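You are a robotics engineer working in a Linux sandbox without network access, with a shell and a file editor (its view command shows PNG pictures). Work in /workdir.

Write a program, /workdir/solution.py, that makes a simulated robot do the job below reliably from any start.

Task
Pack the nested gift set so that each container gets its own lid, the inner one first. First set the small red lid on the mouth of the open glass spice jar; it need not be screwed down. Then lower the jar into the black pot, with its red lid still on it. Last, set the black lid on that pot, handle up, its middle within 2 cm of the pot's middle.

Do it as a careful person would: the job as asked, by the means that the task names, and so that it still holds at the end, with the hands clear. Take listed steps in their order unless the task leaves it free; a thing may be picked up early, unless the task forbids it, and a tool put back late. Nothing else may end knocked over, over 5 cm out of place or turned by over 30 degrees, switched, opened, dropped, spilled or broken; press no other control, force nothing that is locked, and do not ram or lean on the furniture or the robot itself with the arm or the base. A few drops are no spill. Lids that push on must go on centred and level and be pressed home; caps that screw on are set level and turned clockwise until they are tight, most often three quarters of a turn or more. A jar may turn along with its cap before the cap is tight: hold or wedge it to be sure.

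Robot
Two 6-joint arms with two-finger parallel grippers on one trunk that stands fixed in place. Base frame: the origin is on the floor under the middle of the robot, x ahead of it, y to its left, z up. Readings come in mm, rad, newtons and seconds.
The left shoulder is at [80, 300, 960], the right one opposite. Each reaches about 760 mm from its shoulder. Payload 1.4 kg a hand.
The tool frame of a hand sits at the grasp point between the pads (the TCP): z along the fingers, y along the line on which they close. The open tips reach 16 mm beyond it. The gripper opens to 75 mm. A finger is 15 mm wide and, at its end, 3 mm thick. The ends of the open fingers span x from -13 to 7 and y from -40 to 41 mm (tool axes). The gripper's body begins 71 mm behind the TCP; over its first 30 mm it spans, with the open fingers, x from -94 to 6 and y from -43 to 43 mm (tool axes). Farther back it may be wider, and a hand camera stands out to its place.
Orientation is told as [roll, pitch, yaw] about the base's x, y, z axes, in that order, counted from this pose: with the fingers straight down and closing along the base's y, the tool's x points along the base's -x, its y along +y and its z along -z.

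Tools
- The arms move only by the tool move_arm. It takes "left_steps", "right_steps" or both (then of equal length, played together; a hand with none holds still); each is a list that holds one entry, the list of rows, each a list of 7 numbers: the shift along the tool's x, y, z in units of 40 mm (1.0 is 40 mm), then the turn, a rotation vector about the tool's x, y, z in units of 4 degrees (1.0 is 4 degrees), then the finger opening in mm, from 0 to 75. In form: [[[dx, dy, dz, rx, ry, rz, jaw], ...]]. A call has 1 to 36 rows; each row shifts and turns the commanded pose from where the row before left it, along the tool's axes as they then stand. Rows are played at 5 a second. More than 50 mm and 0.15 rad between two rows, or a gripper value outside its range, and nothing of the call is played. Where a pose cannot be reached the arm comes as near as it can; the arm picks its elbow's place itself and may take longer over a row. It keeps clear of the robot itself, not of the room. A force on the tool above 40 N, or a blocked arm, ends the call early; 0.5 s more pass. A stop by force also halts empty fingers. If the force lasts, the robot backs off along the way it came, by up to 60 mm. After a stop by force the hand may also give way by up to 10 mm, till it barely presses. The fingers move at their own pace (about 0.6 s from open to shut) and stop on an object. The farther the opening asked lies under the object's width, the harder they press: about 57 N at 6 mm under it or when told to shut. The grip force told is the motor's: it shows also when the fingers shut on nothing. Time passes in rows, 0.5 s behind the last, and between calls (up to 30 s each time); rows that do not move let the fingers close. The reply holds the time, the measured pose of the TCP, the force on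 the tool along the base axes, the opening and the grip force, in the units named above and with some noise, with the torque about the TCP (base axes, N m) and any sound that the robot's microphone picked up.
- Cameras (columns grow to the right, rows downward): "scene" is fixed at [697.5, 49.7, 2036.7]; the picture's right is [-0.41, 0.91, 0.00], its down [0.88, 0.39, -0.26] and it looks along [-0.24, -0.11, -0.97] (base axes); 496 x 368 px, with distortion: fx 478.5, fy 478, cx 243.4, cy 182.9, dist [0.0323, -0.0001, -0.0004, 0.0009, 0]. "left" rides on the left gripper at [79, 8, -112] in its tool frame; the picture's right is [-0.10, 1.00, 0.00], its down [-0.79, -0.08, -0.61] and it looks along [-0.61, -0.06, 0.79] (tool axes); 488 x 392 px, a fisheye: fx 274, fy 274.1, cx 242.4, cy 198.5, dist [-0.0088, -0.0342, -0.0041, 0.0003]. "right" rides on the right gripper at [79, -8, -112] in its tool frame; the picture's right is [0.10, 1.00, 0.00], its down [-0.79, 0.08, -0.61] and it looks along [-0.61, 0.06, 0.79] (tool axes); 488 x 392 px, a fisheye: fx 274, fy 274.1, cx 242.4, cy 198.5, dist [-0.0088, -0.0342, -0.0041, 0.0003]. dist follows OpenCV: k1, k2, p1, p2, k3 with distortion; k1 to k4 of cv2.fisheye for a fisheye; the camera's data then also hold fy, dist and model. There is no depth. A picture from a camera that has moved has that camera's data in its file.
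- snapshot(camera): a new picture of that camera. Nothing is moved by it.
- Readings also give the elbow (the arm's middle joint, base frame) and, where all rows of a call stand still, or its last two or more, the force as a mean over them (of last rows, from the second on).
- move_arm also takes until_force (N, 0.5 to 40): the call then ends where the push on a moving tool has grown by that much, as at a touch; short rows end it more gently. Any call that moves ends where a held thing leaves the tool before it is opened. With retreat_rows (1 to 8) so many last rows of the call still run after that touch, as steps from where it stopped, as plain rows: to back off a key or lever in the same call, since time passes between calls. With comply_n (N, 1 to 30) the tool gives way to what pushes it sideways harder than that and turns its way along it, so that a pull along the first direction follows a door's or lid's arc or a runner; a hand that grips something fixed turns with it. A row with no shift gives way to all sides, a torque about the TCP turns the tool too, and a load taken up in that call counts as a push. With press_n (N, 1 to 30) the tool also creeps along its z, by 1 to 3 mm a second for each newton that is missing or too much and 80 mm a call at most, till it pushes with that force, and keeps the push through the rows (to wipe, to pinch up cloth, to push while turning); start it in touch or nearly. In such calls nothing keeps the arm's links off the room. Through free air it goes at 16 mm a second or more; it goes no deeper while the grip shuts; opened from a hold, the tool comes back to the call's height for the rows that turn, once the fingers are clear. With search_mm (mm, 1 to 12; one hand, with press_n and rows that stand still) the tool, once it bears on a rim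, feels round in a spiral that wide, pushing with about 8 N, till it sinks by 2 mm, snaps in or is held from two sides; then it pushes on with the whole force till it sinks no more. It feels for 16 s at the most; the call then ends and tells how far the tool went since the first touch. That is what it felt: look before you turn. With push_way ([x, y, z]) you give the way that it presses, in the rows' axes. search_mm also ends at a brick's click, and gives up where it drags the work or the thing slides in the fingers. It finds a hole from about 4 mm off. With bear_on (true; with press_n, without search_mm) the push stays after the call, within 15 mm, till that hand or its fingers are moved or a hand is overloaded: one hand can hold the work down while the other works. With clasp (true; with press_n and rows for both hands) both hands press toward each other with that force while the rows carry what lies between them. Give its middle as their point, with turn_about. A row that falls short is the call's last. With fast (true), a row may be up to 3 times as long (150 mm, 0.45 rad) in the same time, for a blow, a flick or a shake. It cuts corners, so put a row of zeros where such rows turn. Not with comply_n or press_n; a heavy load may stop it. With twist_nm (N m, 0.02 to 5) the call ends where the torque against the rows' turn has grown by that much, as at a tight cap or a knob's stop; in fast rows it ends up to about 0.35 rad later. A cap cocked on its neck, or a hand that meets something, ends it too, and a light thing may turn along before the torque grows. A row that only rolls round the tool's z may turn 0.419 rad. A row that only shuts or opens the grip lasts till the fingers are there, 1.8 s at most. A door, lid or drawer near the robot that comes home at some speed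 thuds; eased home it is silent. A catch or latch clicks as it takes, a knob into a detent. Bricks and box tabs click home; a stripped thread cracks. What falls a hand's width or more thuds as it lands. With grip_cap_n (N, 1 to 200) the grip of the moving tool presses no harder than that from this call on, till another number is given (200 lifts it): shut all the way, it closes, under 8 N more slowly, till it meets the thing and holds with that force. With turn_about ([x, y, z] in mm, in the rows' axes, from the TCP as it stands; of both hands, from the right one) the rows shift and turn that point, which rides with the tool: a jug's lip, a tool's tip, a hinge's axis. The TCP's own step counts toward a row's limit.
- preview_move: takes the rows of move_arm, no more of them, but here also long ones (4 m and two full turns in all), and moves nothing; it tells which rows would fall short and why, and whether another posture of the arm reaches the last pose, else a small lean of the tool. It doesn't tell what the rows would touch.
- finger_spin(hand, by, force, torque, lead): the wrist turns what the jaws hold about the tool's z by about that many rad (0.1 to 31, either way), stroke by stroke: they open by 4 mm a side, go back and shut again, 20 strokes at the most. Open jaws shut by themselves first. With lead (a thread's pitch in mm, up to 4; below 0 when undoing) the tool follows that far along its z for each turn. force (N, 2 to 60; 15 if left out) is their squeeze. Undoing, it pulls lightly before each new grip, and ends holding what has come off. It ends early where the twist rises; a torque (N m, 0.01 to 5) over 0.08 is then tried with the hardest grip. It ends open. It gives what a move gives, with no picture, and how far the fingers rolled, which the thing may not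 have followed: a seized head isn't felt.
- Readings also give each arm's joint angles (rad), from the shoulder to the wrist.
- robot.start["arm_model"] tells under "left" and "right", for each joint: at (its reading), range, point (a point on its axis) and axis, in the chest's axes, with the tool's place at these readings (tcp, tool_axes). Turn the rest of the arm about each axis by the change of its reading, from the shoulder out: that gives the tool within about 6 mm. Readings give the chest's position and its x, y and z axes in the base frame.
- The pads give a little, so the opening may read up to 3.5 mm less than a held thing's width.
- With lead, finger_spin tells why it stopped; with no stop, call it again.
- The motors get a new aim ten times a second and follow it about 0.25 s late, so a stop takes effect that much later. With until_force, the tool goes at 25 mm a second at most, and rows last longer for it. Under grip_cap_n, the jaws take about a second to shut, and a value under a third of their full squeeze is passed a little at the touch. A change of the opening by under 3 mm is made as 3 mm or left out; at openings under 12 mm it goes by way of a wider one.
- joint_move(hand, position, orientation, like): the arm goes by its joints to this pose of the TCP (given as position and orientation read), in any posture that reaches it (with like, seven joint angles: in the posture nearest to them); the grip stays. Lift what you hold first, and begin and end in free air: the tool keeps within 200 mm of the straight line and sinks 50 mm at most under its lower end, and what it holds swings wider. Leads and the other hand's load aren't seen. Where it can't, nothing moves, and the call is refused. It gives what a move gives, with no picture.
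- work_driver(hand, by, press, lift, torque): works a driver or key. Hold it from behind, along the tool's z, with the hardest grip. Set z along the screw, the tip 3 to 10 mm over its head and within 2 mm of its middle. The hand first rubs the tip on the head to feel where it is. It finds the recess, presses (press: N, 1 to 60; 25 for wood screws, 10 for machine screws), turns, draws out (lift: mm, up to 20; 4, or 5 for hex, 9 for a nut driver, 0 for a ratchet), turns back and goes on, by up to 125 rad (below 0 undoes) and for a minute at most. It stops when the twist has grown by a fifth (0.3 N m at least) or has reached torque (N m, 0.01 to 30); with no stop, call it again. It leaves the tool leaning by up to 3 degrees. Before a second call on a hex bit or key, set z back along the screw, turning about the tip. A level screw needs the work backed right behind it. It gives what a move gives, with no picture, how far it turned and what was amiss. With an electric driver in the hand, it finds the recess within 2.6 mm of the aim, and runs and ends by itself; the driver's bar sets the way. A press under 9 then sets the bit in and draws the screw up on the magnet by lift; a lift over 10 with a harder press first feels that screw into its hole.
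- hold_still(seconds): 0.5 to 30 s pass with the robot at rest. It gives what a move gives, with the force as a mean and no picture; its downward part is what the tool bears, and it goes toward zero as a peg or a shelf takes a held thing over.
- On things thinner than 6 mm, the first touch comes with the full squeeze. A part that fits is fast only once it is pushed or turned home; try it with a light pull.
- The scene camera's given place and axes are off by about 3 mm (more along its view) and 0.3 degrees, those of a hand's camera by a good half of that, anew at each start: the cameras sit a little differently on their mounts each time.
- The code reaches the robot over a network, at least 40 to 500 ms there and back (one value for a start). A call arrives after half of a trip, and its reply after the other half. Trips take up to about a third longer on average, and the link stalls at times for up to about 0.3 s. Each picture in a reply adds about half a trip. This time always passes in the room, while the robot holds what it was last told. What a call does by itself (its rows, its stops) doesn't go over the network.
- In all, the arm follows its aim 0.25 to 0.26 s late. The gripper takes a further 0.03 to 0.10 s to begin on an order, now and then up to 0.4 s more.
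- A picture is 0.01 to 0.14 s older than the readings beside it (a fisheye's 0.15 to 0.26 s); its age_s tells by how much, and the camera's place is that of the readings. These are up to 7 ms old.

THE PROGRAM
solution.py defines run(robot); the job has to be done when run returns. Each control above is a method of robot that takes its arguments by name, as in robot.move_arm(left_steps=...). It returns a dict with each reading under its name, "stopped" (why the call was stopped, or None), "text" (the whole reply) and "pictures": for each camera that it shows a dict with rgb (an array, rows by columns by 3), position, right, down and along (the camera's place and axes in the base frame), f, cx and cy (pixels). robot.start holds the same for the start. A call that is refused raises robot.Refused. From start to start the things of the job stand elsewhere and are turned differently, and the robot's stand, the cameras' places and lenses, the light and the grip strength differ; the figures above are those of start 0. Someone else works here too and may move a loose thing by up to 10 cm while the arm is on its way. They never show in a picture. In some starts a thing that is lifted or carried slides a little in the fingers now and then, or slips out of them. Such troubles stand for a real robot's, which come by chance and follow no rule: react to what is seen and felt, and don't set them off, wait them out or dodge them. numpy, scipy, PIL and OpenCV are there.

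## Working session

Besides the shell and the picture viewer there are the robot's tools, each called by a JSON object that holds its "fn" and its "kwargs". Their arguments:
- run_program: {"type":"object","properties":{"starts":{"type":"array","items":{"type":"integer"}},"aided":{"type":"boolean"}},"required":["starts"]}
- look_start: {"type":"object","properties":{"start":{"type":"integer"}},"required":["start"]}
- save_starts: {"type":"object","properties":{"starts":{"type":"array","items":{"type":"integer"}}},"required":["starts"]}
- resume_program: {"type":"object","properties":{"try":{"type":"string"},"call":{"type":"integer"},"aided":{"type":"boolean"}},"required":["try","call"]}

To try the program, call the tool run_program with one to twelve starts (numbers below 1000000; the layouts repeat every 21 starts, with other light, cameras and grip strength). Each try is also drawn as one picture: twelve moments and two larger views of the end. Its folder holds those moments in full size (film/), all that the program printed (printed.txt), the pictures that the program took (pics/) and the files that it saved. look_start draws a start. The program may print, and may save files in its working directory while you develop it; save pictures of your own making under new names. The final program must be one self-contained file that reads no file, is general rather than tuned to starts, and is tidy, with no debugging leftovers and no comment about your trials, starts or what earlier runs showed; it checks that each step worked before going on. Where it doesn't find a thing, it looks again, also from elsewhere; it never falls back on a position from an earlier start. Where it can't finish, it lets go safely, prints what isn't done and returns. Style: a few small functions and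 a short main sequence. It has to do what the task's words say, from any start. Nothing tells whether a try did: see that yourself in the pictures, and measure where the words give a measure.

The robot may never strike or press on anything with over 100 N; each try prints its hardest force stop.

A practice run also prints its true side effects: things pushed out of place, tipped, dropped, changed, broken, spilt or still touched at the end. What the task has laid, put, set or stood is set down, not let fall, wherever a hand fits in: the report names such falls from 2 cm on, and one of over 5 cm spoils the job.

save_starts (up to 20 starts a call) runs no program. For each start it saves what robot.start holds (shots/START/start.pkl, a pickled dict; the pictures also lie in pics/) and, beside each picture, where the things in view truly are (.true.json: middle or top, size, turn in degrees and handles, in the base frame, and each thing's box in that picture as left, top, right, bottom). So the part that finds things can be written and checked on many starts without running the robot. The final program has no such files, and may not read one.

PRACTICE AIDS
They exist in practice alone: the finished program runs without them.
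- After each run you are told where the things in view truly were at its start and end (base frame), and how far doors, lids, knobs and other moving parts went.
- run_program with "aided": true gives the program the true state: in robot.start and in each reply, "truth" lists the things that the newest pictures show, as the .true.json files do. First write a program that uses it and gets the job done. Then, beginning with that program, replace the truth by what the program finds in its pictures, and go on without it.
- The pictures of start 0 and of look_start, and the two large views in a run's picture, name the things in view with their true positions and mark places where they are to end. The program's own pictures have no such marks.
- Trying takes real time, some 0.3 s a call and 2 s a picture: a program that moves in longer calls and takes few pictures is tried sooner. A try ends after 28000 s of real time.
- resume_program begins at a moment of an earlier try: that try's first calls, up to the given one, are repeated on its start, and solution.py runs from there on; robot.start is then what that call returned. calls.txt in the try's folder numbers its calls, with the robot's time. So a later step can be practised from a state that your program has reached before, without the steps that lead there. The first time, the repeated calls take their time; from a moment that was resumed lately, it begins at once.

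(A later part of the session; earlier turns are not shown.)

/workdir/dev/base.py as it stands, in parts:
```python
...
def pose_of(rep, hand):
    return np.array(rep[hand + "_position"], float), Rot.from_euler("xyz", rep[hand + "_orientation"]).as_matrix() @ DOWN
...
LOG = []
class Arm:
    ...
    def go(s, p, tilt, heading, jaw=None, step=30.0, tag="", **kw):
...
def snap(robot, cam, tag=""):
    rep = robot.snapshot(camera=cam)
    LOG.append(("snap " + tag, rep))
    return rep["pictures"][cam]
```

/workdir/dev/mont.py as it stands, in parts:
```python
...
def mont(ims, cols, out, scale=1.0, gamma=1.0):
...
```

View /tmp/a.png

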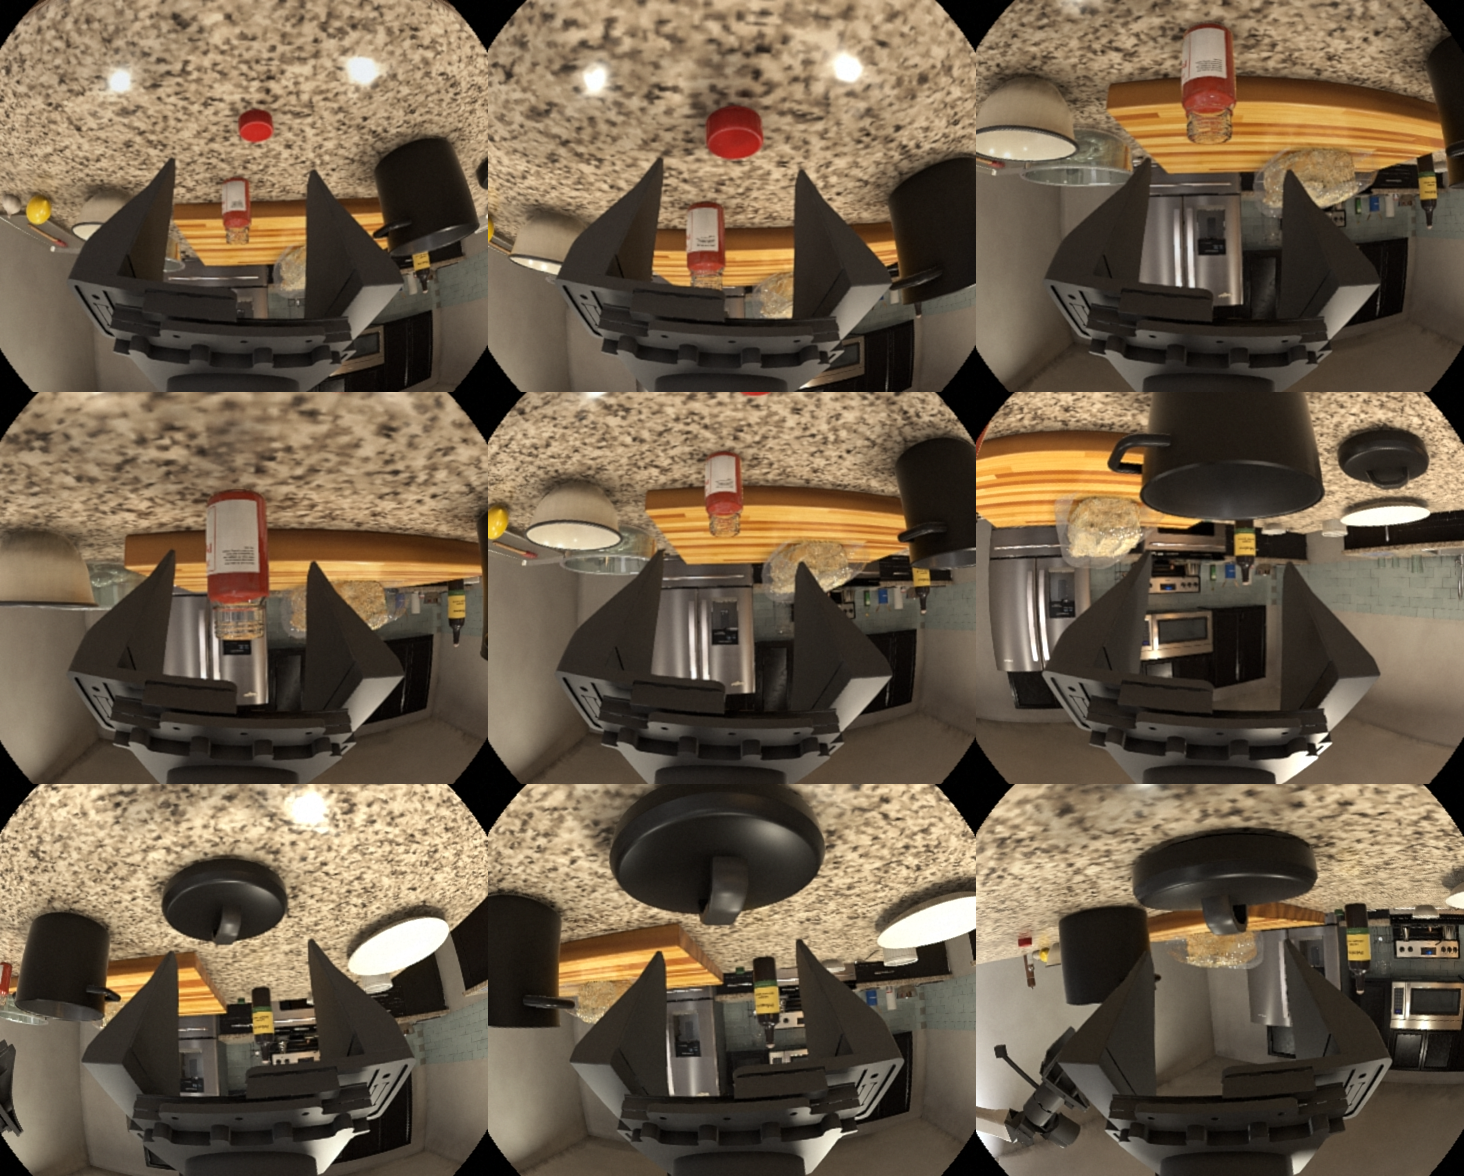

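View /workdir/runs/004_start0/film.png

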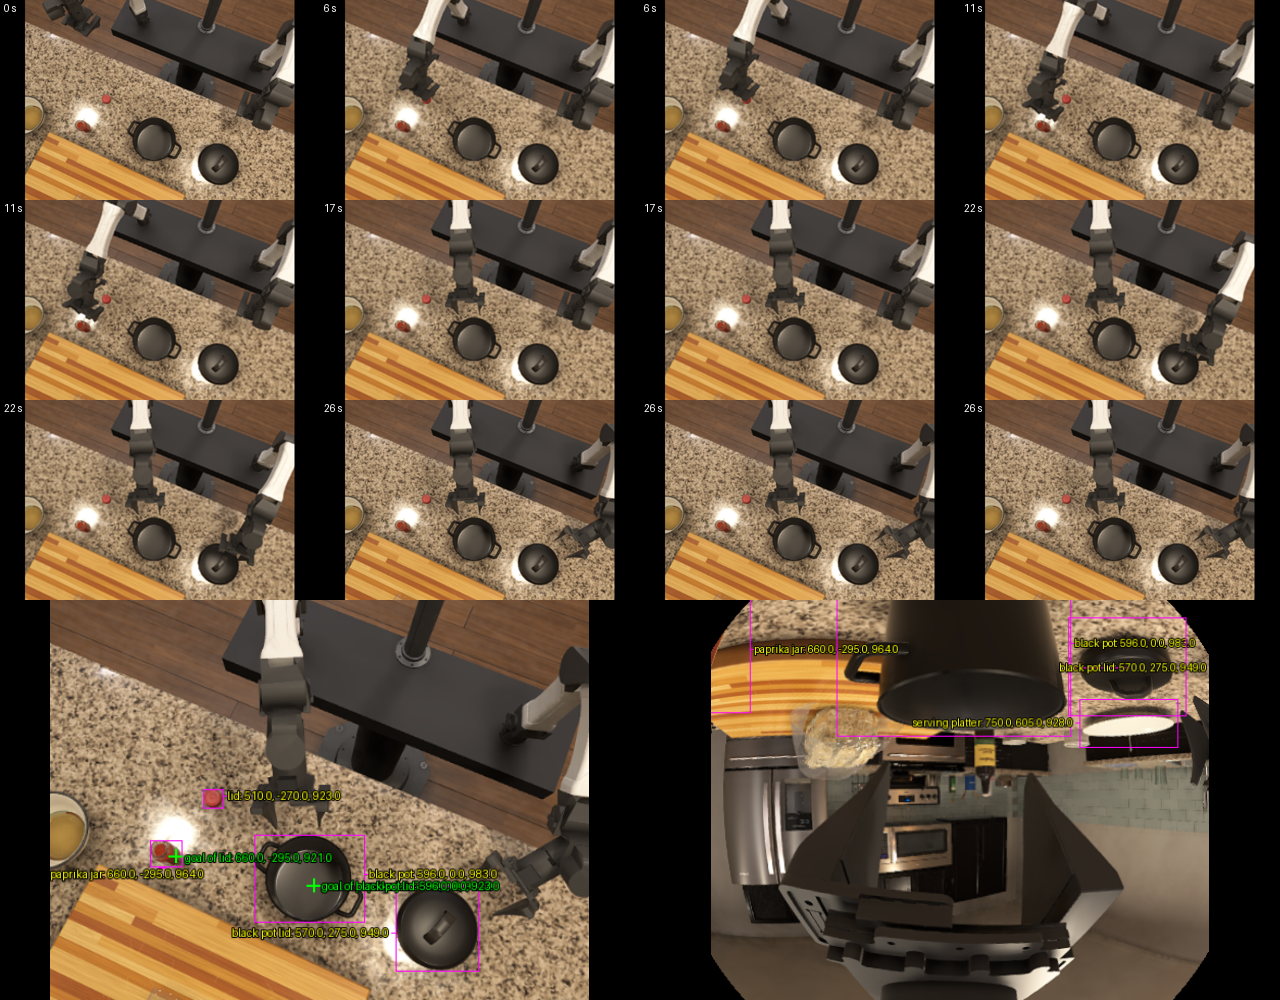

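```bash
cd /workdir; cat > dev/vis.py <<'E'
import numpy as np, cv2
from scipy.optimize import least_squares
from scipy.spatial.transform import Rotation as Rot
COUNTER = 914.0

class View:
    """A picture with its camera model."""
    def __init__(self, pic):
        self.rgb = pic["rgb"]
        self.p = np.array(pic["position"], float)
        self.R = Rot.from_matrix(np.array([pic["right"], pic["down"], pic["along"]]).T).as_matrix()
        self.f = np.array([pic["f"], pic.get("fy", pic["f"])])
        self.c = np.array([pic["cx"], pic["cy"]])
        self.k = np.array(pic.get("dist", np.zeros(5)), float)
        self.fisheye = pic.get("model") == "fisheye"

    def bend(self, a):
        k = self.k
        return a * (1 + a**2 * (k[0] + a**2 * (k[1] + a**2 * (k[2] + a**2 * k[3]))))

    def project(self, points, pose=None):
        p, R = pose or (self.p, self.R)
        q = (np.asarray(points, float) - p) @ R
        if self.fisheye:
            r = np.hypot(q[..., 0], q[..., 1]) + 1e-9
            a = np.arctan2(r, q[..., 2])
            uv = q[..., :2] * (np.where(a < 1.35, self.bend(a), 9.0) / r)[..., None]
        else:
            z = np.maximum(q[..., 2], 1.0)
            x, y, k = q[..., 0] / z, q[..., 1] / z, self.k
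            r2 = np.minimum(x * x + y * y, 2.0)
            g = 1 + r2 * (k[0] + r2 * (k[1] + r2 * k[4]))
            uv = np.stack([x * g + 2 * k[2] * x * y + k[3] * (r2 + 2 * x * x), y * g + k[2] * (r2 + 2 * y * y) + 2 * k[3] * x * y], -1)
        return uv * self.f + self.c

    def rays(self, px):
        uv = (np.asarray(px, float) - self.c) / self.f
        if self.fisheye:
            r = np.hypot(uv[..., 0], uv[..., 1]) + 1e-9
            grid = np.linspace(0, 1.35, 200)
            a = np.interp(r, self.bend(grid), grid)
            d = np.concatenate([uv * (np.sin(a) / r)[..., None], np.cos(a)[..., None]], -1)
        else:
            xy = cv2.undistortPoints(uv.reshape(-1, 1, 2), np.eye(3), self.k).reshape(uv.shape)
            d = np.concatenate([xy, np.ones_like(xy[..., :1])], -1)
            d /= np.linalg.norm(d, axis=-1, keepdims=True)
        return d @ self.R.T

    def on_plane(self, px, z):
        d = self.rays(px)
        return self.p + d * ((z - self.p[2]) / np.minimum(d[..., 2], -1e-3))[..., None]

def speckle(grey, fine, coarse):
    g = np.log(grey.astype(np.float32) + 25)
    g = cv2.GaussianBlur(g, (0, 0), fine) - cv2.GaussianBlur(g, (0, 0), coarse)
    return g / (np.sqrt(cv2.GaussianBlur(g * g, (0, 0), 3 * coarse)) + 0.02)

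def matches(view, scene, reach, half=14, dbg=None):
    h, w = view.rgb.shape[0] // 2, view.rgb.shape[1] // 2
    px = np.stack(np.meshgrid(np.arange(w), np.arange(h)), -1) * 2 + 0.5
    ground = view.on_plane(px, COUNTER)
    uv = scene.project(ground).astype(np.float32)
    H, W = scene.rgb.shape[:2]
    valid = (uv[..., 0] > 1) & (uv[..., 0] < W - 2) & (uv[..., 1] > 1) & (uv[..., 1] < H - 2) & (view.rays(px)[..., 2] < -0.2)
    want = speckle(cv2.remap(scene.rgb[..., 1], uv[..., 0], uv[..., 1], cv2.INTER_CUBIC, borderMode=cv2.BORDER_REPLICATE), 0.8, 4)
    seen = speckle(cv2.resize(view.rgb[:2*h, :2*w, 1], (w, h), interpolation=cv2.INTER_AREA), 1.0, 4)
    if dbg is not None: dbg.append(np.hstack([want * valid, seen]))
    seen = cv2.copyMakeBorder(seen, reach, reach, reach, reach, cv2.BORDER_CONSTANT)
    hy = half * 2 // 3
    out = []
    for y in range(hy, h - hy, 7):
        for x in range(half, w - half, 10):
            if not valid[y - hy:y + hy + 1, x - half:x + half + 1].all():
                continue
            score = cv2.matchTemplate(seen[y - hy:y + hy + 1 + 2 * reach, x - half:x + half + 1 + 2 * reach], want[y - hy:y + hy + 1, x - half:x + half + 1], cv2.TM_CCOEFF_NORMED)
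            _, best, _, (i, j) = cv2.minMaxLoc(score)
            if best > 0.45 and 0 < i < 2 * reach and 0 < j < 2 * reach:
                sub = [0.5 * (a - b) / (a + b - 2 * best - 1e-9) for a, b in ((score[j, i - 1], score[j, i + 1]), (score[j - 1, i], score[j + 1, i]))]
                out.append([*ground[y, x], *(px[y, x] + 2 * (np.array([i, j]) + sub - reach)), best])
    return np.array(out).reshape(-1, 6)

def register(view, scene, dbg=None):
    p0, R0 = view.p.copy(), view.R.copy()
    pose = lambda x: (p0 + x[:3], Rot.from_rotvec(np.radians(x[3:])).as_matrix() @ R0)
    x = np.zeros(6)
    rng = np.random.default_rng(0)
    for reach, tol in ((24, 4.0), (6, 2.0), (3, 1.5)):
        m = matches(view, scene, reach, dbg=dbg)
        if len(m) < 10:
            return None
        err = lambda x, m: view.project(m[:, :3], pose(x)) - m[:, 3:5]
        e0 = err(x, m)
        J = np.stack([(err(x + 0.1 * d, m) - e0) / 0.1 for d in np.eye(6)], -1)
        prior = np.diag(1 / np.array([12, 12, 12, 5, 5, 5.]))
        best = None
        for _ in range(300):
            i = rng.choice(len(m), 3, replace=False)
            dx = np.linalg.lstsq(np.vstack([J[i].reshape(-1, 6), prior]), np.r_[-e0[i].ravel(), np.zeros(6)], rcond=None)[0]
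            ok = np.linalg.norm(e0 + J @ dx, axis=1) < tol
            if best is None or ok.sum() > best[0].sum():
                best = ok, dx
        ok, dx = best
        x = least_squares(lambda x: np.r_[err(x, m[ok]).ravel(), prior @ x], x + dx, loss="soft_l1", f_scale=0.7).x
        view.p, view.R = pose(x)
        if dbg is not None: print("   ", reach, len(m), ok.sum(), x.round(2), np.sqrt((err(x, m[ok])**2).mean()).round(2), m[ok, 5].mean().round(2))
    return x, ok.sum()
E
cat > dev/t1.py <<'E'
import sys, pickle, time; sys.path.insert(0,'dev')
from vis import *; from base import *; from mont import mont
L=pickle.load(open(sys.argv[1]+'/log.pkl','rb'))
scene=View(L[0][1]['pictures']['scene'])
dbg=[]
for tag,rep in L[1:]:
    if not tag.startswith('snap'): last=rep; continue
    for cam,pic in rep['pictures'].items():
        if cam=='scene': continue
        v=View(pic); p0,R0=v.p.copy(),v.R.copy(); t=time.time(); d=[]
        r=register(v,scene,d); dbg.append(d[-1])
        tp,tR=pose_of(last,cam)
        dR=v.R@R0.T
        print(tag,cam,'tcp err',(v.p+dR@(tp-p0)-tp).round(1),'rot',np.degrees(Rot.from_matrix(dR).as_rotvec()).round(2),round(time.time()-t,2))
mont([cv2.cvtColor(np.clip(128+50*d,0,255).astype(np.uint8),cv2.COLOR_GRAY2BGR) for d in dbg],3,'/tmp/a.png')
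E
python dev/t1.py runs/004_start0
```

```text
    24 234 195 [ 0.14 -4.69  0.39  4.43  1.14 -4.7 ] 0.63 0.73
    6 213 212 [ 0.27 -4.85  0.87  4.48  1.22 -4.74] 0.3 0.88
    3 213 210 [ 0.31 -4.89  0.96  4.48  1.23 -4.74] 0.27 0.89
snap b right tcp err [ -0.7 -10.4  -1.5] rot [ 4.48  1.23 -4.74] 0.49
    24 269 229 [ 0.94 -6.56  0.24  4.35  1.49 -4.8 ] 0.73 0.76
    6 250 247 [ 1.04 -6.6   0.46  4.38  1.56 -4.84] 0.29 0.87
    3 250 245 [ 1.1  -6.58  0.52  4.37  1.59 -4.85] 0.26 0.88
snap c right tcp err [  0.2 -12.4  -2.2] rot [ 4.37  1.59 -4.85] 0.38
    24 92 48 [ 1.08 -4.91 -2.58  5.69  1.33 -2.59] 0.64 0.68
    6 71 64 [ 1.72 -5.09 -1.58  5.73  1.59 -2.61] 0.35 0.78
    3 68 67 [ 1.69 -5.15 -1.56  5.75  1.59 -2.61] 0.35 0.77
snap d right tcp err [ 1.5 -9.9 -4.9] rot [ 5.75  1.59 -2.61] 0.22
    24 161 119 [ 2.51 -5.4  -1.8   5.65  1.58 -2.57] 0.77 0.72
    6 158 148 [ 2.52 -5.6  -1.51  5.71  1.66 -2.54] 0.42 0.8
    3 155 143 [ 2.53 -5.65 -1.49  5.71  1.67 -2.53] 0.36 0.81
snap f right tcp err [  2.4 -10.5  -5.1] rot [ 5.71  1.67 -2.53] 0.36
    24 85 58 [ 0.15 -5.12 -2.44  5.68  1.28 -2.6 ] 0.64 0.67
    6 81 76 [ 0.55 -5.43 -1.49  5.75  1.48 -2.63] 0.31 0.77
    3 81 78 [ 0.69 -5.57 -1.23  5.77  1.53 -2.62] 0.31 0.77
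snap g right tcp err [  0.4 -10.2  -4.5] rot [ 5.77  1.53 -2.62] 0.31
    24 36 17 [ 3.800e-01 -1.000e-02  2.882e+01 -9.700e-01  4.190e+00 -1.570e+00] 1.19 0.75
    6 28 16 [ 6.65 15.29 29.73 -2.18  5.21 -1.9 ] 0.96 0.79
    3 27 19 [ 5.93 18.14 29.84 -2.39  5.14 -2.08] 0.66 0.75
snap h right tcp err [ 7.8 13.5 16.3] rot [-2.39  5.14 -2.08] 0.22
    24 172 131 [-2.37 -5.33  3.65 -0.08 -0.91  0.14] 0.88 0.87
    6 132 112 [-3.49 -5.53  2.8  -0.08 -1.21  0.17] 0.46 0.92
    3 124 110 [-3.84 -5.5   2.49 -0.1  -1.31  0.19] 0.36 0.92
snap i left tcp err [-2.8 -5.2  5.5] rot [-0.1  -1.31  0.19] 0.27
    24 133 50 [-4.86 -6.03  2.65  0.09 -0.88  0.41] 0.69 0.79
    6 55 47 [-4.97 -6.04  2.5   0.09 -0.94  0.4 ] 0.51 0.83
    3 50 46 [-4.82 -5.41  2.61  0.01 -0.9   0.32] 0.35 0.83
snap j left tcp err [-4.4 -4.7  4.7] rot [ 0.01 -0.9   0.32] 0.24
    24 107 89 [-1.43 -4.64  3.47  0.41 -0.42 -0.1 ] 1.17 0.83
    6 102 74 [-2.16 -4.73  2.8   0.24 -0.78  0.03] 0.54 0.87
    3 95 69 [-2.42 -4.72  2.45  0.14 -0.91  0.08] 0.32 0.89
snap k left tcp err [-2.5 -4.6  4. ] rot [ 0.14 -0.91  0.08] 0.31
```

View /tmp/a.png

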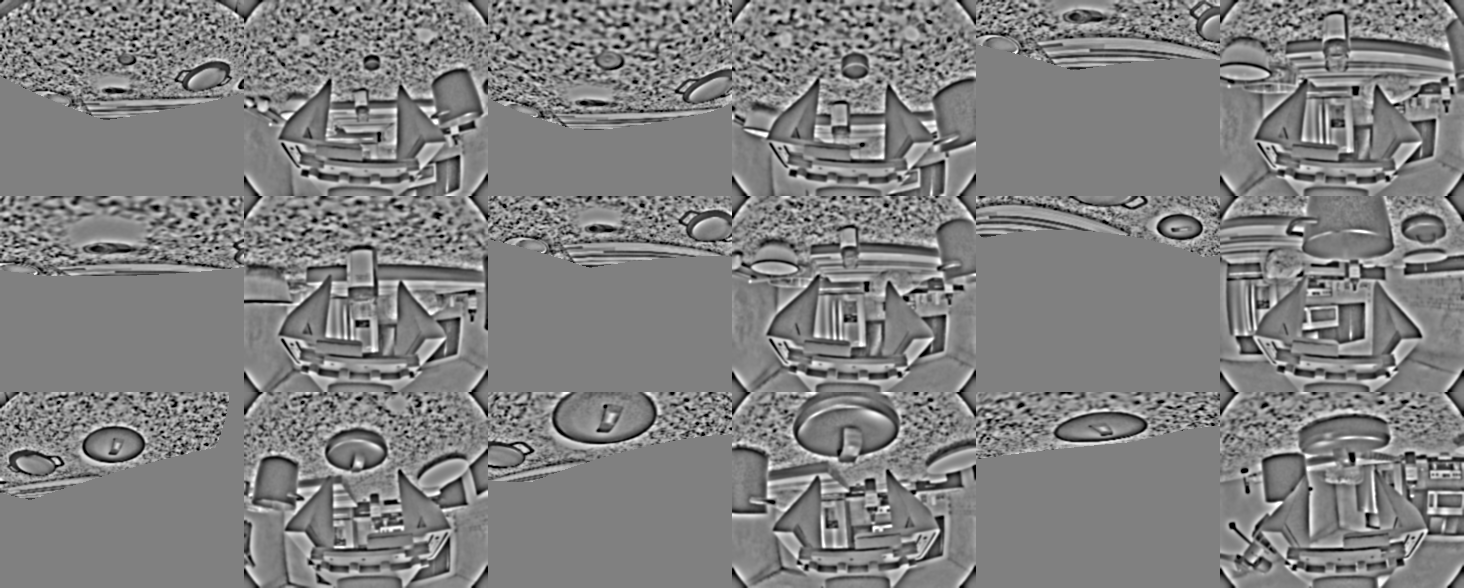

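```bash
cd /workdir; cat > dev/e2.py <<'E'
def run(robot):
    LOG.append(("start", robot.start))
    r, l = Arm(robot, "right"), Arm(robot, "left")
    for a, s in ((r, -1), (l, 1)):
        p = a.p.copy(); p[2] = 1060; p[0] = 280
        a.go(p, 20, 0, tag="up")
    P = np.array([470, -300, 1060.])
    r.go(P, 35, 0, tag="p")
    for ax in (2, 0, 1):
        for d in [2] * 5 + [-2] * 8 + [3] * 1:
            P = P.copy(); P[ax] += d
            rep = r.go(P, 35, 0, tag=f"ax{ax} {d}")
    for k in range(3):
        r.go(P, 35, 0, tag="still")
    for a, s in ((r, -1), (l, 1)):
        for p, t, h in (([400, 300, 1060], 20, 0), ([430, 300, 1040], 25, 30), ([430, 300, 1040], 25, -30), ([470, 400, 1080], 40, 10), ([560, 330, 1070], 48, 0), ([500, 330, 1130], 50, 0), ([400, 220, 1120], 35, -20), ([440, 330, 1010], 40, -45), ([440, 330, 1010], 40, 45), ([450, 330, 1010], 25, 0)):
            a.go([p[0], s * p[1], p[2]], t, s * h, tag="c"); snap(robot, a.hand)
    pickle.dump(LOG, open("log.pkl", "wb"))
E
cat dev/base.py dev/e2.py > solution.py
```

```text
(no output)
```

{"fn": "run_program", "kwargs": {"starts": [4,21], "aided": true}}

```text
start 4: the program ran to its end; ended at 83 s after 88 calls; force stops 0; side effects: none; picture: runs/005_start4/film.png
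truly, at the start (base frame, mm): lid middle [510.0, -270.0, 923.0], turned -90.0 degrees; paprika jar middle [635.0, -188.0, 964.0], turned 123.0 degrees; black pot middle [472.0, 16.0, 983.0], turned -150.0 degrees; black pot lid middle [597.0, 299.0, 949.0], turned 1.0 degrees
truly, at the end (base frame, mm): lid middle [510.0, -270.0, 923.0], turned -90.0 degrees; paprika jar middle [635.0, -188.0, 964.0], turned 123.0 degrees; black pot middle [472.0, 16.0, 983.0], turned -150.0 degrees; black pot lid middle [597.0, 299.0, 949.0], turned 1.0 degrees; white enamel bowl middle [715.0, -525.0, 953.0], turned -90.0 degrees; serving platter middle [750.0, 605.0, 928.0], turned 0.0 degrees
.1] F [-1.0, -0.3, -1.9] w 75.1 None []
still right t 41.3 cmd [ 467. -303. 1057.] 35 0 err [-1.  -0.5 -2.2] [-0.2  0.5 -0.1] F [-0.8, -0.7, -0.5] w 75.1 None []
c right t 42.5 cmd [ 400. -300. 1060.] 20 0 err [-0.5 -1.6 -3.8] [-0.1  0.5  0.1] F [-3.5, -0.9, -4.9] w 75.1 None []
c right t 44.3 cmd [ 430. -300. 1040.] 25 -30 err [-1.5 -0.4  2.3] [ 0.1 -0.   0.1] F [-7.5, -1.6, -3.9] w 75.1 None []
c right t 46.9 cmd [ 430. -300. 1040.] 25 30 err [-0.5  0.7  2.1] [-0.4 -0.5 -0.1] F [-2.2, 0.8, -0.9] w 75.1 None []
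c right t 49.1 cmd [ 470. -400. 1080.] 40 -10 err [-1.1  2.3 -7. ] [0.4 1.2 0.5] F [-2.0, 1.7, -2.7] w 75.1 None []
c right t 50.7 cmd [ 560. -330. 1070.] 48 0 err [-4.1 -1.5  1.1] [ 0.   0.2 -0.5] F [-8.7, 0.0, -4.1] w 75.1 None []
c right t 52.0 cmd [ 500. -330. 1130.] 50 0 err [ 3.8  0.4 -0.6] [-0.  -0.1 -0.2] F [2.7, 1.0, 0.1] w 75.1 None []
c right t 53.8 cmd [ 400. -220. 1120.] 35 20 err [ 2.6  0.1 -5.2] [-0.   0.6 -0.2] F [2.8, -0.5, 1.5] w 75.1 None []
c right t 55.8 cmd [ 440. -330. 1010.] 40 45 err [-1.1 -0.1  5.4] [-0.2 -0.5 -0.1] F [0.4, 0.1, 1.6] w 75.1 None []
c right t 59.4 cmd [ 440. -330. 1010.] 40 -45 err [-1.4 -0.4  0. ] [-0.1 -0.3  0.3] F [-4.6, -2.1, -3.4] w 75.1 None []
c right t 61.5 cmd [ 450. -330. 1010.] 25 0 err [-0.5  0.7  0.9] [ 0.1 -0.4  0. ] F [-5.9, 2.0, -3.3] w 75.1 None []
c left t 63.3 cmd [ 400.  300. 1060.] 20 0 err [-2.7 -0.8 -0.6] [ 0.1  0.2 -0.1] F [-5.2, -1.2, -5.0] w 75.1 None []
c left t 65.1 cmd [ 430.  300. 1040.] 25 30 err [-1.3  0.7  2.8] [-0.3 -0.4 -0.1] F [-1.4, 1.7, 1.4] w 75.1 None []
c left t 67.7 cmd [ 430.  300. 1040.] 25 -30 err [-0.6 -0.4  1.4] [ 0.2 -0.4  0.3] F [-2.7, -1.3, -0.8] w 75.1 None []
c left t 69.9 cmd [ 470.  400. 1080.] 40 10 err [-1.6 -2.7 -5.8] [-0.3  1.3 -0.7] F [-3.1, -1.8, -4.5] w 75.1 None []
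c left t 71.4 cmd [ 560.  330. 1070.] 48 0 err [-4.6  1.1  0.4] [0.2 0.4 0.1] F [-7.8, -0.1, -4.7] w 75.1 None []
c left t 72.8 cmd [ 500.  330. 1130.] 50 0 err [ 2.5 -0.7 -2.9] [0.1 0.2 0.3] F [3.3, -0.4, 2.0] w 75.1 None []
c left t 74.6 cmd [ 400.  220. 1120.] 35 -20 err [ 1.9  1.1 -5.3] [0.  0.6 0. ] F [-0.3, -0.1, -3.2] w 75.1 None []
c left t 76.7 cmd [ 440.  330. 1010.] 40 -45 err [-0.2  0.4  4.2] [ 0.5 -0.2  0.1] F [-3.3, -1.9, -1.6] w 75.1 None []
c left t 80.3 cmd [ 440.  330. 1010.] 40 45 err [-0.6  0.6  0.2] [ 0.1 -0.2 -0.3] F [-0.6, 1.1, 0.4] w 75.1 None []
c left t 82.5 cmd [ 450.  330. 1010.] 25 0 err [-0.7 -0.9 -0.3] [ 0.1 -0.4  0.3] F [-6.0, -1.1, -2.7] w 75.1 None []

start 21: the program ran to its end; ended at 80 s after 88 calls; force stops 0; side effects: none; picture: runs/005_start21/film.png
truly, at the start (base frame, mm): lid middle [510.0, -270.0, 923.0], turned -90.0 degrees; paprika jar middle [660.0, -295.0, 964.0], turned 3.0 degrees; black pot middle [596.0, 0.0, 983.0], turned 175.0 degrees; black pot lid middle [570.0, 275.0, 949.0], turned -20.0 degrees
truly, at the end (base frame, mm): lid middle [510.0, -270.0, 923.0], turned -90.0 degrees; paprika jar middle [660.0, -295.0, 964.0], turned 3.0 degrees; black pot middle [596.0, 0.0, 983.0], turned 175.0 degrees; black pot lid middle [570.0, 275.0, 949.0], turned -20.0 degrees; white enamel bowl middle [715.0, -525.0, 953.0], turned -90.0 degrees; serving platter middle [750.0, 605.0, 928.0], turned 0.0 degrees
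-0.2] F [-0.4, 0.3, -0.8] w 75.1 None []
still right t 40.1 cmd [ 467. -303. 1057.] 35 0 err [-0.9  0.1 -1.2] [-0.1  0.4 -0.1] F [0.1, 0.8, -1.4] w 75.1 None []
c right t 41.3 cmd [ 400. -300. 1060.] 20 0 err [ 0.3 -0.7 -4.2] [ 0.1  0.3 -0.1] F [-2.6, -0.9, -3.3] w 75.1 None []
c right t 43.0 cmd [ 430. -300. 1040.] 25 -30 err [-1.6 -0.8  1.5] [0.1 0.2 0. ] F [0.2, -0.3, 0.5] w 75.1 None []
c right t 45.5 cmd [ 430. -300. 1040.] 25 30 err [-0.8  1.2  0.7] [-0.3 -0.2 -0.3] F [-5.8, 1.2, -4.1] w 75.1 None []
c right t 47.6 cmd [ 470. -400. 1080.] 40 -10 err [-1.8  3.4 -5.7] [0.2 1.3 0.8] F [2.2, -0.1, -0.7] w 75.1 None []
c right t 49.1 cmd [ 560. -330. 1070.] 48 0 err [-4.7 -0.4 -0.5] [-0.   0.6 -0.2] F [-8.5, -0.6, -4.4] w 75.1 None []
c right t 50.4 cmd [ 500. -330. 1130.] 50 0 err [ 3.5  2.6 -2.9] [-0.   0.1  0.1] F [6.5, 0.4, 5.4] w 75.1 None []
c right t 52.1 cmd [ 400. -220. 1120.] 35 20 err [ 2.4 -0.5 -6.2] [-0.1  1.1 -0.4] F [0.3, -0.9, -2.3] w 75.1 None []
c right t 54.0 cmd [ 440. -330. 1010.] 40 45 err [-0.4  1.7  4.6] [-0.4 -0.5 -0. ] F [-2.2, 2.2, -0.4] w 75.1 None []
c right t 57.5 cmd [ 440. -330. 1010.] 40 -45 err [-0.1 -0.1 -0.6] [0.  0.  0.4] F [-4.6, -3.1, -3.1] w 75.1 None []
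c right t 59.6 cmd [ 450. -330. 1010.] 25 0 err [-0.3  1.3  1.2] [ 0.  -0.6  0. ] F [-3.1, 0.0, -0.8] w 75.1 None []
c left t 61.3 cmd [ 400.  300. 1060.] 20 0 err [-1.9 -1.   0.7] [-0.1 -0.2 -0. ] F [-6.0, -0.4, -6.4] w 75.1 None []
c left t 63.0 cmd [ 430.  300. 1040.] 25 30 err [-1.7  0.5  2.2] [-0.3 -0.3  0. ] F [1.0, 0.2, 0.8] w 75.1 None []
c left t 65.5 cmd [ 430.  300. 1040.] 25 -30 err [-1.2 -0.4  0.9] [ 0.2 -0.1  0.2] F [-4.1, -1.3, -4.4] w 75.1 None []
c left t 67.5 cmd [ 470.  400. 1080.] 40 10 err [-2.2 -2.3 -5.2] [-0.3  1.  -0.7] F [-4.2, -2.4, -5.2] w 75.1 None []
c left t 69.0 cmd [ 560.  330. 1070.] 48 0 err [-4.   2.1  0.2] [-0.2  0.3  0.2] F [-7.9, 0.9, -4.4] w 75.1 None []
c left t 70.4 cmd [ 500.  330. 1130.] 50 0 err [ 2.9 -0.8 -2.5] [-0.2  0.1 -0. ] F [-2.4, -1.7, -3.6] w 75.1 None []
c left t 72.1 cmd [ 400.  220. 1120.] 35 -20 err [ 2.9  0.7 -4.3] [0.  0.3 0.2] F [0.6, 1.6, -1.3] w 75.1 None []
c left t 74.0 cmd [ 440.  330. 1010.] 40 -45 err [-0.5 -0.5  3.7] [ 0.2 -0.4 -0.1] F [-5.9, -2.5, -2.8] w 75.1 None []
c left t 77.5 cmd [ 440.  330. 1010.] 40 45 err [-1.   0.6  0.9] [-0.  -0.4 -0.1] F [-2.7, 1.7, -0.4] w 75.1 None []
c left t 79.6 cmd [ 450.  330. 1010.] 25 0 err [-0.8 -1.1  0.6] [ 0.1 -0.5  0. ] F [-6.5, -0.6, -4.9] w 75.1 None []
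```

```bash
cd /workdir; cat > dev/t2.py <<'E'
import sys, pickle, time; sys.path.insert(0,'dev')
from vis import *; from base import *
L=pickle.load(open('runs/005_start4/log.pkl','rb'))
P=np.array([470,-300,1060.])
for tag,rep in L:
    if tag.startswith('ax') or tag=='p':
        if tag!='p': P[int(tag[2])]+=float(tag.split()[1])
        print(tag,P-[470,-300,1060],(np.array(rep['right_position'])-[470,-300,1060]).round(1),rep['right_contact_force'])
def fk(m,q):
    R=np.eye(3);t=np.zeros(3);out=[]
    for j in (0,1,3,4,5,6):
        a=np.array(m['axis'][j]);a=a/np.linalg.norm(a);p=np.array(m['point'][j])+[0,0,960]
        out.append((R@p+t,R@a))
        Rj=Rot.from_rotvec(a*(q[j]-m['at'][j])).as_matrix()
        t=t+R@(p-Rj@p);R=R@Rj
    return R@(np.array(m['tcp'])+[0,0,960])+t,R@Rot.from_matrix(np.array(m['tool_axes']).T).as_matrix(),out
for run in ('005_start4','005_start21'):
    L=pickle.load(open(f'runs/{run}/log.pkl','rb'))
    scene=View(L[0][1]['pictures']['scene'])
    D={'left':[],'right':[]}
    for tag,rep in L[1:]:
        if not tag.startswith('snap'): last=rep; continue
        for cam,pic in rep['pictures'].items():
            v=View(pic); p0,R0=v.p.copy(),v.R.copy()
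            r=register(v,scene)
            if r is None: print('none'); continue
            tp,tR=pose_of(last,cam)
            fp,fR,ax=fk(L[0][1]['arm_model'][cam],last[cam+'_joint angles'])
            D[cam].append((p0,v.p-p0,Rot.from_matrix(v.R@R0.T).as_rotvec(),ax,r[1],tR,np.abs(fp-tp).max()))
    for cam,d in D.items():
        A=[];b=[]
        for p0,dp,dr,ax,n,tR,_ in d:
            J=np.array([np.r_[np.cross(a,p0-p),a*200] for p,a in ax]).T*np.pi/180
            J=np.hstack([J,np.vstack([np.eye(3),np.zeros((3,3))]),np.vstack([tR,np.zeros((3,3))])])
            A.append(J);b.append(np.r_[dp,dr*200])
        A=np.vstack(A);b=np.hstack(b)
        x=np.linalg.lstsq(np.vstack([A,np.diag([.2]*6+[.3]*3+[.5]*3)]),np.r_[b,np.zeros(12)],rcond=None)[0]
        print(run,cam,x.round(2),'fk err',max(k[-1] for k in d).round(1),[k[4] for k in d])
        res=(b-A@x).reshape(-1,6); res[:,3:]*=180/np.pi/200
        print(res.round(1).T)
E
python dev/t2.py | sed 's/np.int64//g'
```

```text
p [0. 0. 0.] [-4.8  0.  -0.7] [-6.1, -1.3, -5.4]
ax2 2 [0. 0. 2.] [-2.1 -0.6  1.9] [-0.4, -0.7, -0.1]
ax2 2 [0. 0. 4.] [-1.6 -0.6  3.5] [-4.5, -0.5, -4.5]
ax2 2 [0. 0. 6.] [-1.4 -0.7  7. ] [-6.6, -1.2, -4.5]
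ax2 2 [0. 0. 8.] [-1.2 -0.2  8.8] [-5.3, -1.2, -5.4]
ax2 2 [ 0.  0. 10.] [-0.6 -0.4 11. ] [-4.2, -0.5, -3.9]
ax2 -2 [0. 0. 8.] [-0.6 -0.5 11. ] [-0.4, -0.5, 0.8]
ax2 -2 [0. 0. 6.] [-0.7 -0.3  9.2] [1.6, -1.6, 2.0]
ax2 -2 [0. 0. 4.] [-0.5 -0.3  6.1] [2.4, 0.2, 2.4]
ax2 -2 [0. 0. 2.] [-1.  -0.4  2.5] [2.3, 0.0, 1.7]
ax2 -2 [0. 0. 0.] [-0.5 -0.6  1.2] [2.3, -0.1, 2.6]
ax2 -2 [ 0.  0. -2.] [-0.7 -0.4 -2.7] [3.1, -0.9, 1.7]
ax2 -2 [ 0.  0. -4.] [-0.4 -0.1 -5.6] [-0.6, -0.1, 0.3]
ax2 -2 [ 0.  0. -6.] [ 0.5 -0.5 -6. ] [3.2, 0.8, 2.6]
ax2 3 [ 0.  0. -3.] [ 0.2 -0.1 -6. ] [-3.7, 0.0, -4.0]
ax0 2 [ 2.  0. -3.] [ 1.1 -1.1 -4.3] [-5.6, -0.3, -4.7]
ax0 2 [ 4.  0. -3.] [ 2.2 -0.4 -1.7] [-3.6, -0.3, -3.0]
ax0 2 [ 6.  0. -3.] [ 4.4  0.1 -1.9] [-7.7, -0.8, -5.2]
ax0 2 [ 8.  0. -3.] [ 6.4 -0.5 -1.6] [-4.1, -0.8, -4.1]
ax0 2 [10.  0. -3.] [ 8.2 -0.2 -1.6] [-3.9, -0.5, -2.8]
ax0 -2 [ 8.  0. -3.] [ 8.2 -0.2 -1.5] [-3.2, -0.7, -1.5]
ax0 -2 [ 6.  0. -3.] [ 8.1 -0.2 -1.4] [1.3, -0.3, 1.3]
ax0 -2 [ 4.  0. -3.] [ 7.  -0.1 -4. ] [3.7, -0.2, 2.0]
ax0 -2 [ 2.  0. -3.] [ 4.5  0.  -4.6] [6.2, -0.4, 3.8]
ax0 -2 [ 0.  0. -3.] [ 2.3 -0.2 -5.3] [4.7, -1.0, 2.1]
ax0 -2 [-2.  0. -3.] [ 0.1  0.  -4.4] [5.2, -0.3, 1.9]
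ax0 -2 [-4.  0. -3.] [-2.7  0.1 -4.9] [4.6, 0.2, 2.9]
ax0 -2 [-6.  0. -3.] [-4.5  0.1 -5.8] [3.4, 0.4, 2.6]
ax0 3 [-3.  0. -3.] [-4.4 -0.1 -5.9] [-0.8, -0.8, -1.0]
ax1 2 [-3.  2. -3.] [-4.3  1.4 -5.8] [-0.3, -0.2, -0.3]
ax1 2 [-3.  4. -3.] [-4.5  3.4 -5.6] [-0.8, -1.2, -1.8]
ax1 2 [-3.  6. -3.] [-4.2  5.6 -5.9] [-1.9, -1.3, -1.7]
ax1 2 [-3.  8. -3.] [-4.1  7.9 -5.6] [-1.1, -0.1, -1.1]
ax1 2 [-3. 10. -3.] [-4.3  8.9 -5.6] [-2.4, -1.6, -1.6]
ax1 -2 [-3.  8. -3.] [-4.   8.4 -5.6] [-1.9, -0.6, -1.4]
ax1 -2 [-3.  6. -3.] [-4.2  7.1 -5.6] [-1.3, 1.1, -1.6]
ax1 -2 [-3.  4. -3.] [-4.3  5.8 -5.3] [-4.9, 0.9, -3.5]
ax1 -2 [-3.  2. -3.] [-4.2  2.8 -5.5] [2.2, 0.9, 1.9]
ax1 -2 [-3.  0. -3.] [-4.2  0.9 -5.5] [-0.5, 0.8, -1.4]
ax1 -2 [-3. -2. -3.] [-4.  -1.2 -5.2] [-0.5, 0.0, -0.2]
ax1 -2 [-3. -4. -3.] [-4.1 -3.3 -5.2] [0.0, 1.0, -0.2]
ax1 -2 [-3. -6. -3.] [-4.2 -5.3 -5.3] [-0.3, 0.7, -0.1]
ax1 3 [-3. -3. -3.] [-4.  -3.5 -5.3] [-0.4, -0.1, -1.1]
005_start4 left [-0.28  1.31 -0.41 -2.27 -1.13 -1.44 -8.   -1.72 11.7   6.75  0.91  2.43] fk err 0.7 [(155), (164), (155), (49), (19), (18), (77), (122), (135), (188)]
[[ -0.9  -1.3  -1.1  -0.8  -3.5  13.7  -4.2  -1.2  -1.7   0.3]
 [ -1.6   0.9  -3.4  -3.    6.2   7.8  -1.5  -3.   -0.2  -2.4]
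 [  1.7   2.1   3.    3.   -7.6 -10.9   1.5   3.6   2.1   2.6]
 [  0.2   0.2   0.2   0.   -0.3  -0.9   0.2   0.2   0.2   0.3]
 [ -0.9  -1.   -0.6  -0.3   2.    2.1  -0.8  -0.4  -0.9  -0.8]
 [ -0.1   0.    0.3  -0.2  -0.2  -1.1   0.6   0.   -0.1  -0. ]]
005_start4 right [-0.01 -0.09  0.56  0.08  1.03 -2.65 -0.8  -0.7   2.62  1.43 -1.74  0.23] fk err 0.8 [(240), (234), (214), (154), (86), (59), (109), (198), (194), (250)]
[[ 0.3 -1.1 -0.1 -0.3 -0.9  2.8 -1.   0.3 -0.1  0.1]
 [-0.8 -0.9 -0.2  0.9 -0.8 -0.1  1.  -0.8  0.6  1. ]
 [-0.3  1.5 -0.2 -0.4 -0.5  1.9 -1.1 -0.4 -0.5  0.2]
 [-0.   0.1 -0.   0.2 -0.   0.1 -0.5  0.2 -0.1 -0. ]
 [-0.3 -0.2 -0.2  0.1  0.2  0.6 -0.1 -0.1 -0.  -0.1]
 [-0.3  0.2 -0.   0.1 -0.1  0.2 -0.4 -0.   0.1  0.1]]
005_start21 left [-0.89 -0.24 -0.04 -0.34 -0.23 -0.55 -5.94 -1.86 -0.91 -3.16  1.11 -1.71] fk err 0.6 [(156), (114), (184), (56), (40), (23), (103), (147), (76), (156)]
[[-0.2 -0.5  0.5  1.8 -1.2 -3.2  0.4  0.3  0.9  0.6]
 [-0.7 -0.6 -1.3 -2.4 -5.  13.3 -0.6 -0.1 -0.8 -2. ]
 [-0.3  0.9 -0.5 -3.8 -2.2  8.9 -0.1 -0.1 -1.9 -0.9]
 [-0.  -0.2  0.2 -0.   0.5  0.2 -0.1 -0.  -0.3 -0.1]
 [-0.1 -0.3 -0.3 -0.5 -0.1  2.8 -0.2  0.  -0.6 -0.3]
 [ 0.1 -0.3  0.4 -0.2  0.4 -0.7  0.2  0.3 -0.2  0.2]]
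005_start21 right [-0.44 -0.23  0.7   0.87 -2.    5.94  2.66 -6.43  2.63 -1.21 -0.5   2.24] fk err 0.6 [(234), (247), (230), (154), (93), (53), (155), (183), (196), (225)]
[[ 0.3 -0.3 -0.4 -0.7 -0.8  2.5 -0.7  0.1  0.4 -0.1]
 [-0.3 -0.1  0.5  0.7 -1.5 -0.4 -0.4 -0.3 -0.3  1.5]
 [-0.1  1.   0.6 -2.2  0.1  2.3 -0.1  1.3 -1.8 -0.9]
 [-0.1  0.1 -0.   0.2  0.1  0.3 -0.3 -0.1 -0.  -0. ]
 [-0.3 -0.2 -0.2  0.3  0.3  0.7 -0.  -0.  -0.3 -0.2]
 [-0.1  0.3 -0.   0.6 -0.3  0.2 -0.2 -0.2  0.5 -0.3]]
```

```bash
cd /workdir; python - <<'E'
import cv2,numpy as np,sys
sys.path.insert(0,'dev'); from mont import mont
r='runs/004_start0/pics/'
def crop(f,x,y,w,h,s,g=1):
    im=cv2.imread(r+f)[y:y+h,x:x+w][::-1,::-1]
    im=(255*(im/255.)**g).astype(np.uint8)
    return cv2.resize(im,None,fx=s,fy=s,interpolation=cv2.INTER_CUBIC)
mont([crop('010_right.png',170,85,140,175,3.4),crop('008_right.png',165,5,140,150,3.4),crop('006_right.png',180,85,120,90,4),crop('021_left.png',110,0,240,160,2,.6),crop('023_left.png',130,20,240,160,2,.6),crop('016_right.png',120,0,240,160,2,.6)],3,'/tmp/a.png')
E
```

```text
(no output)
```

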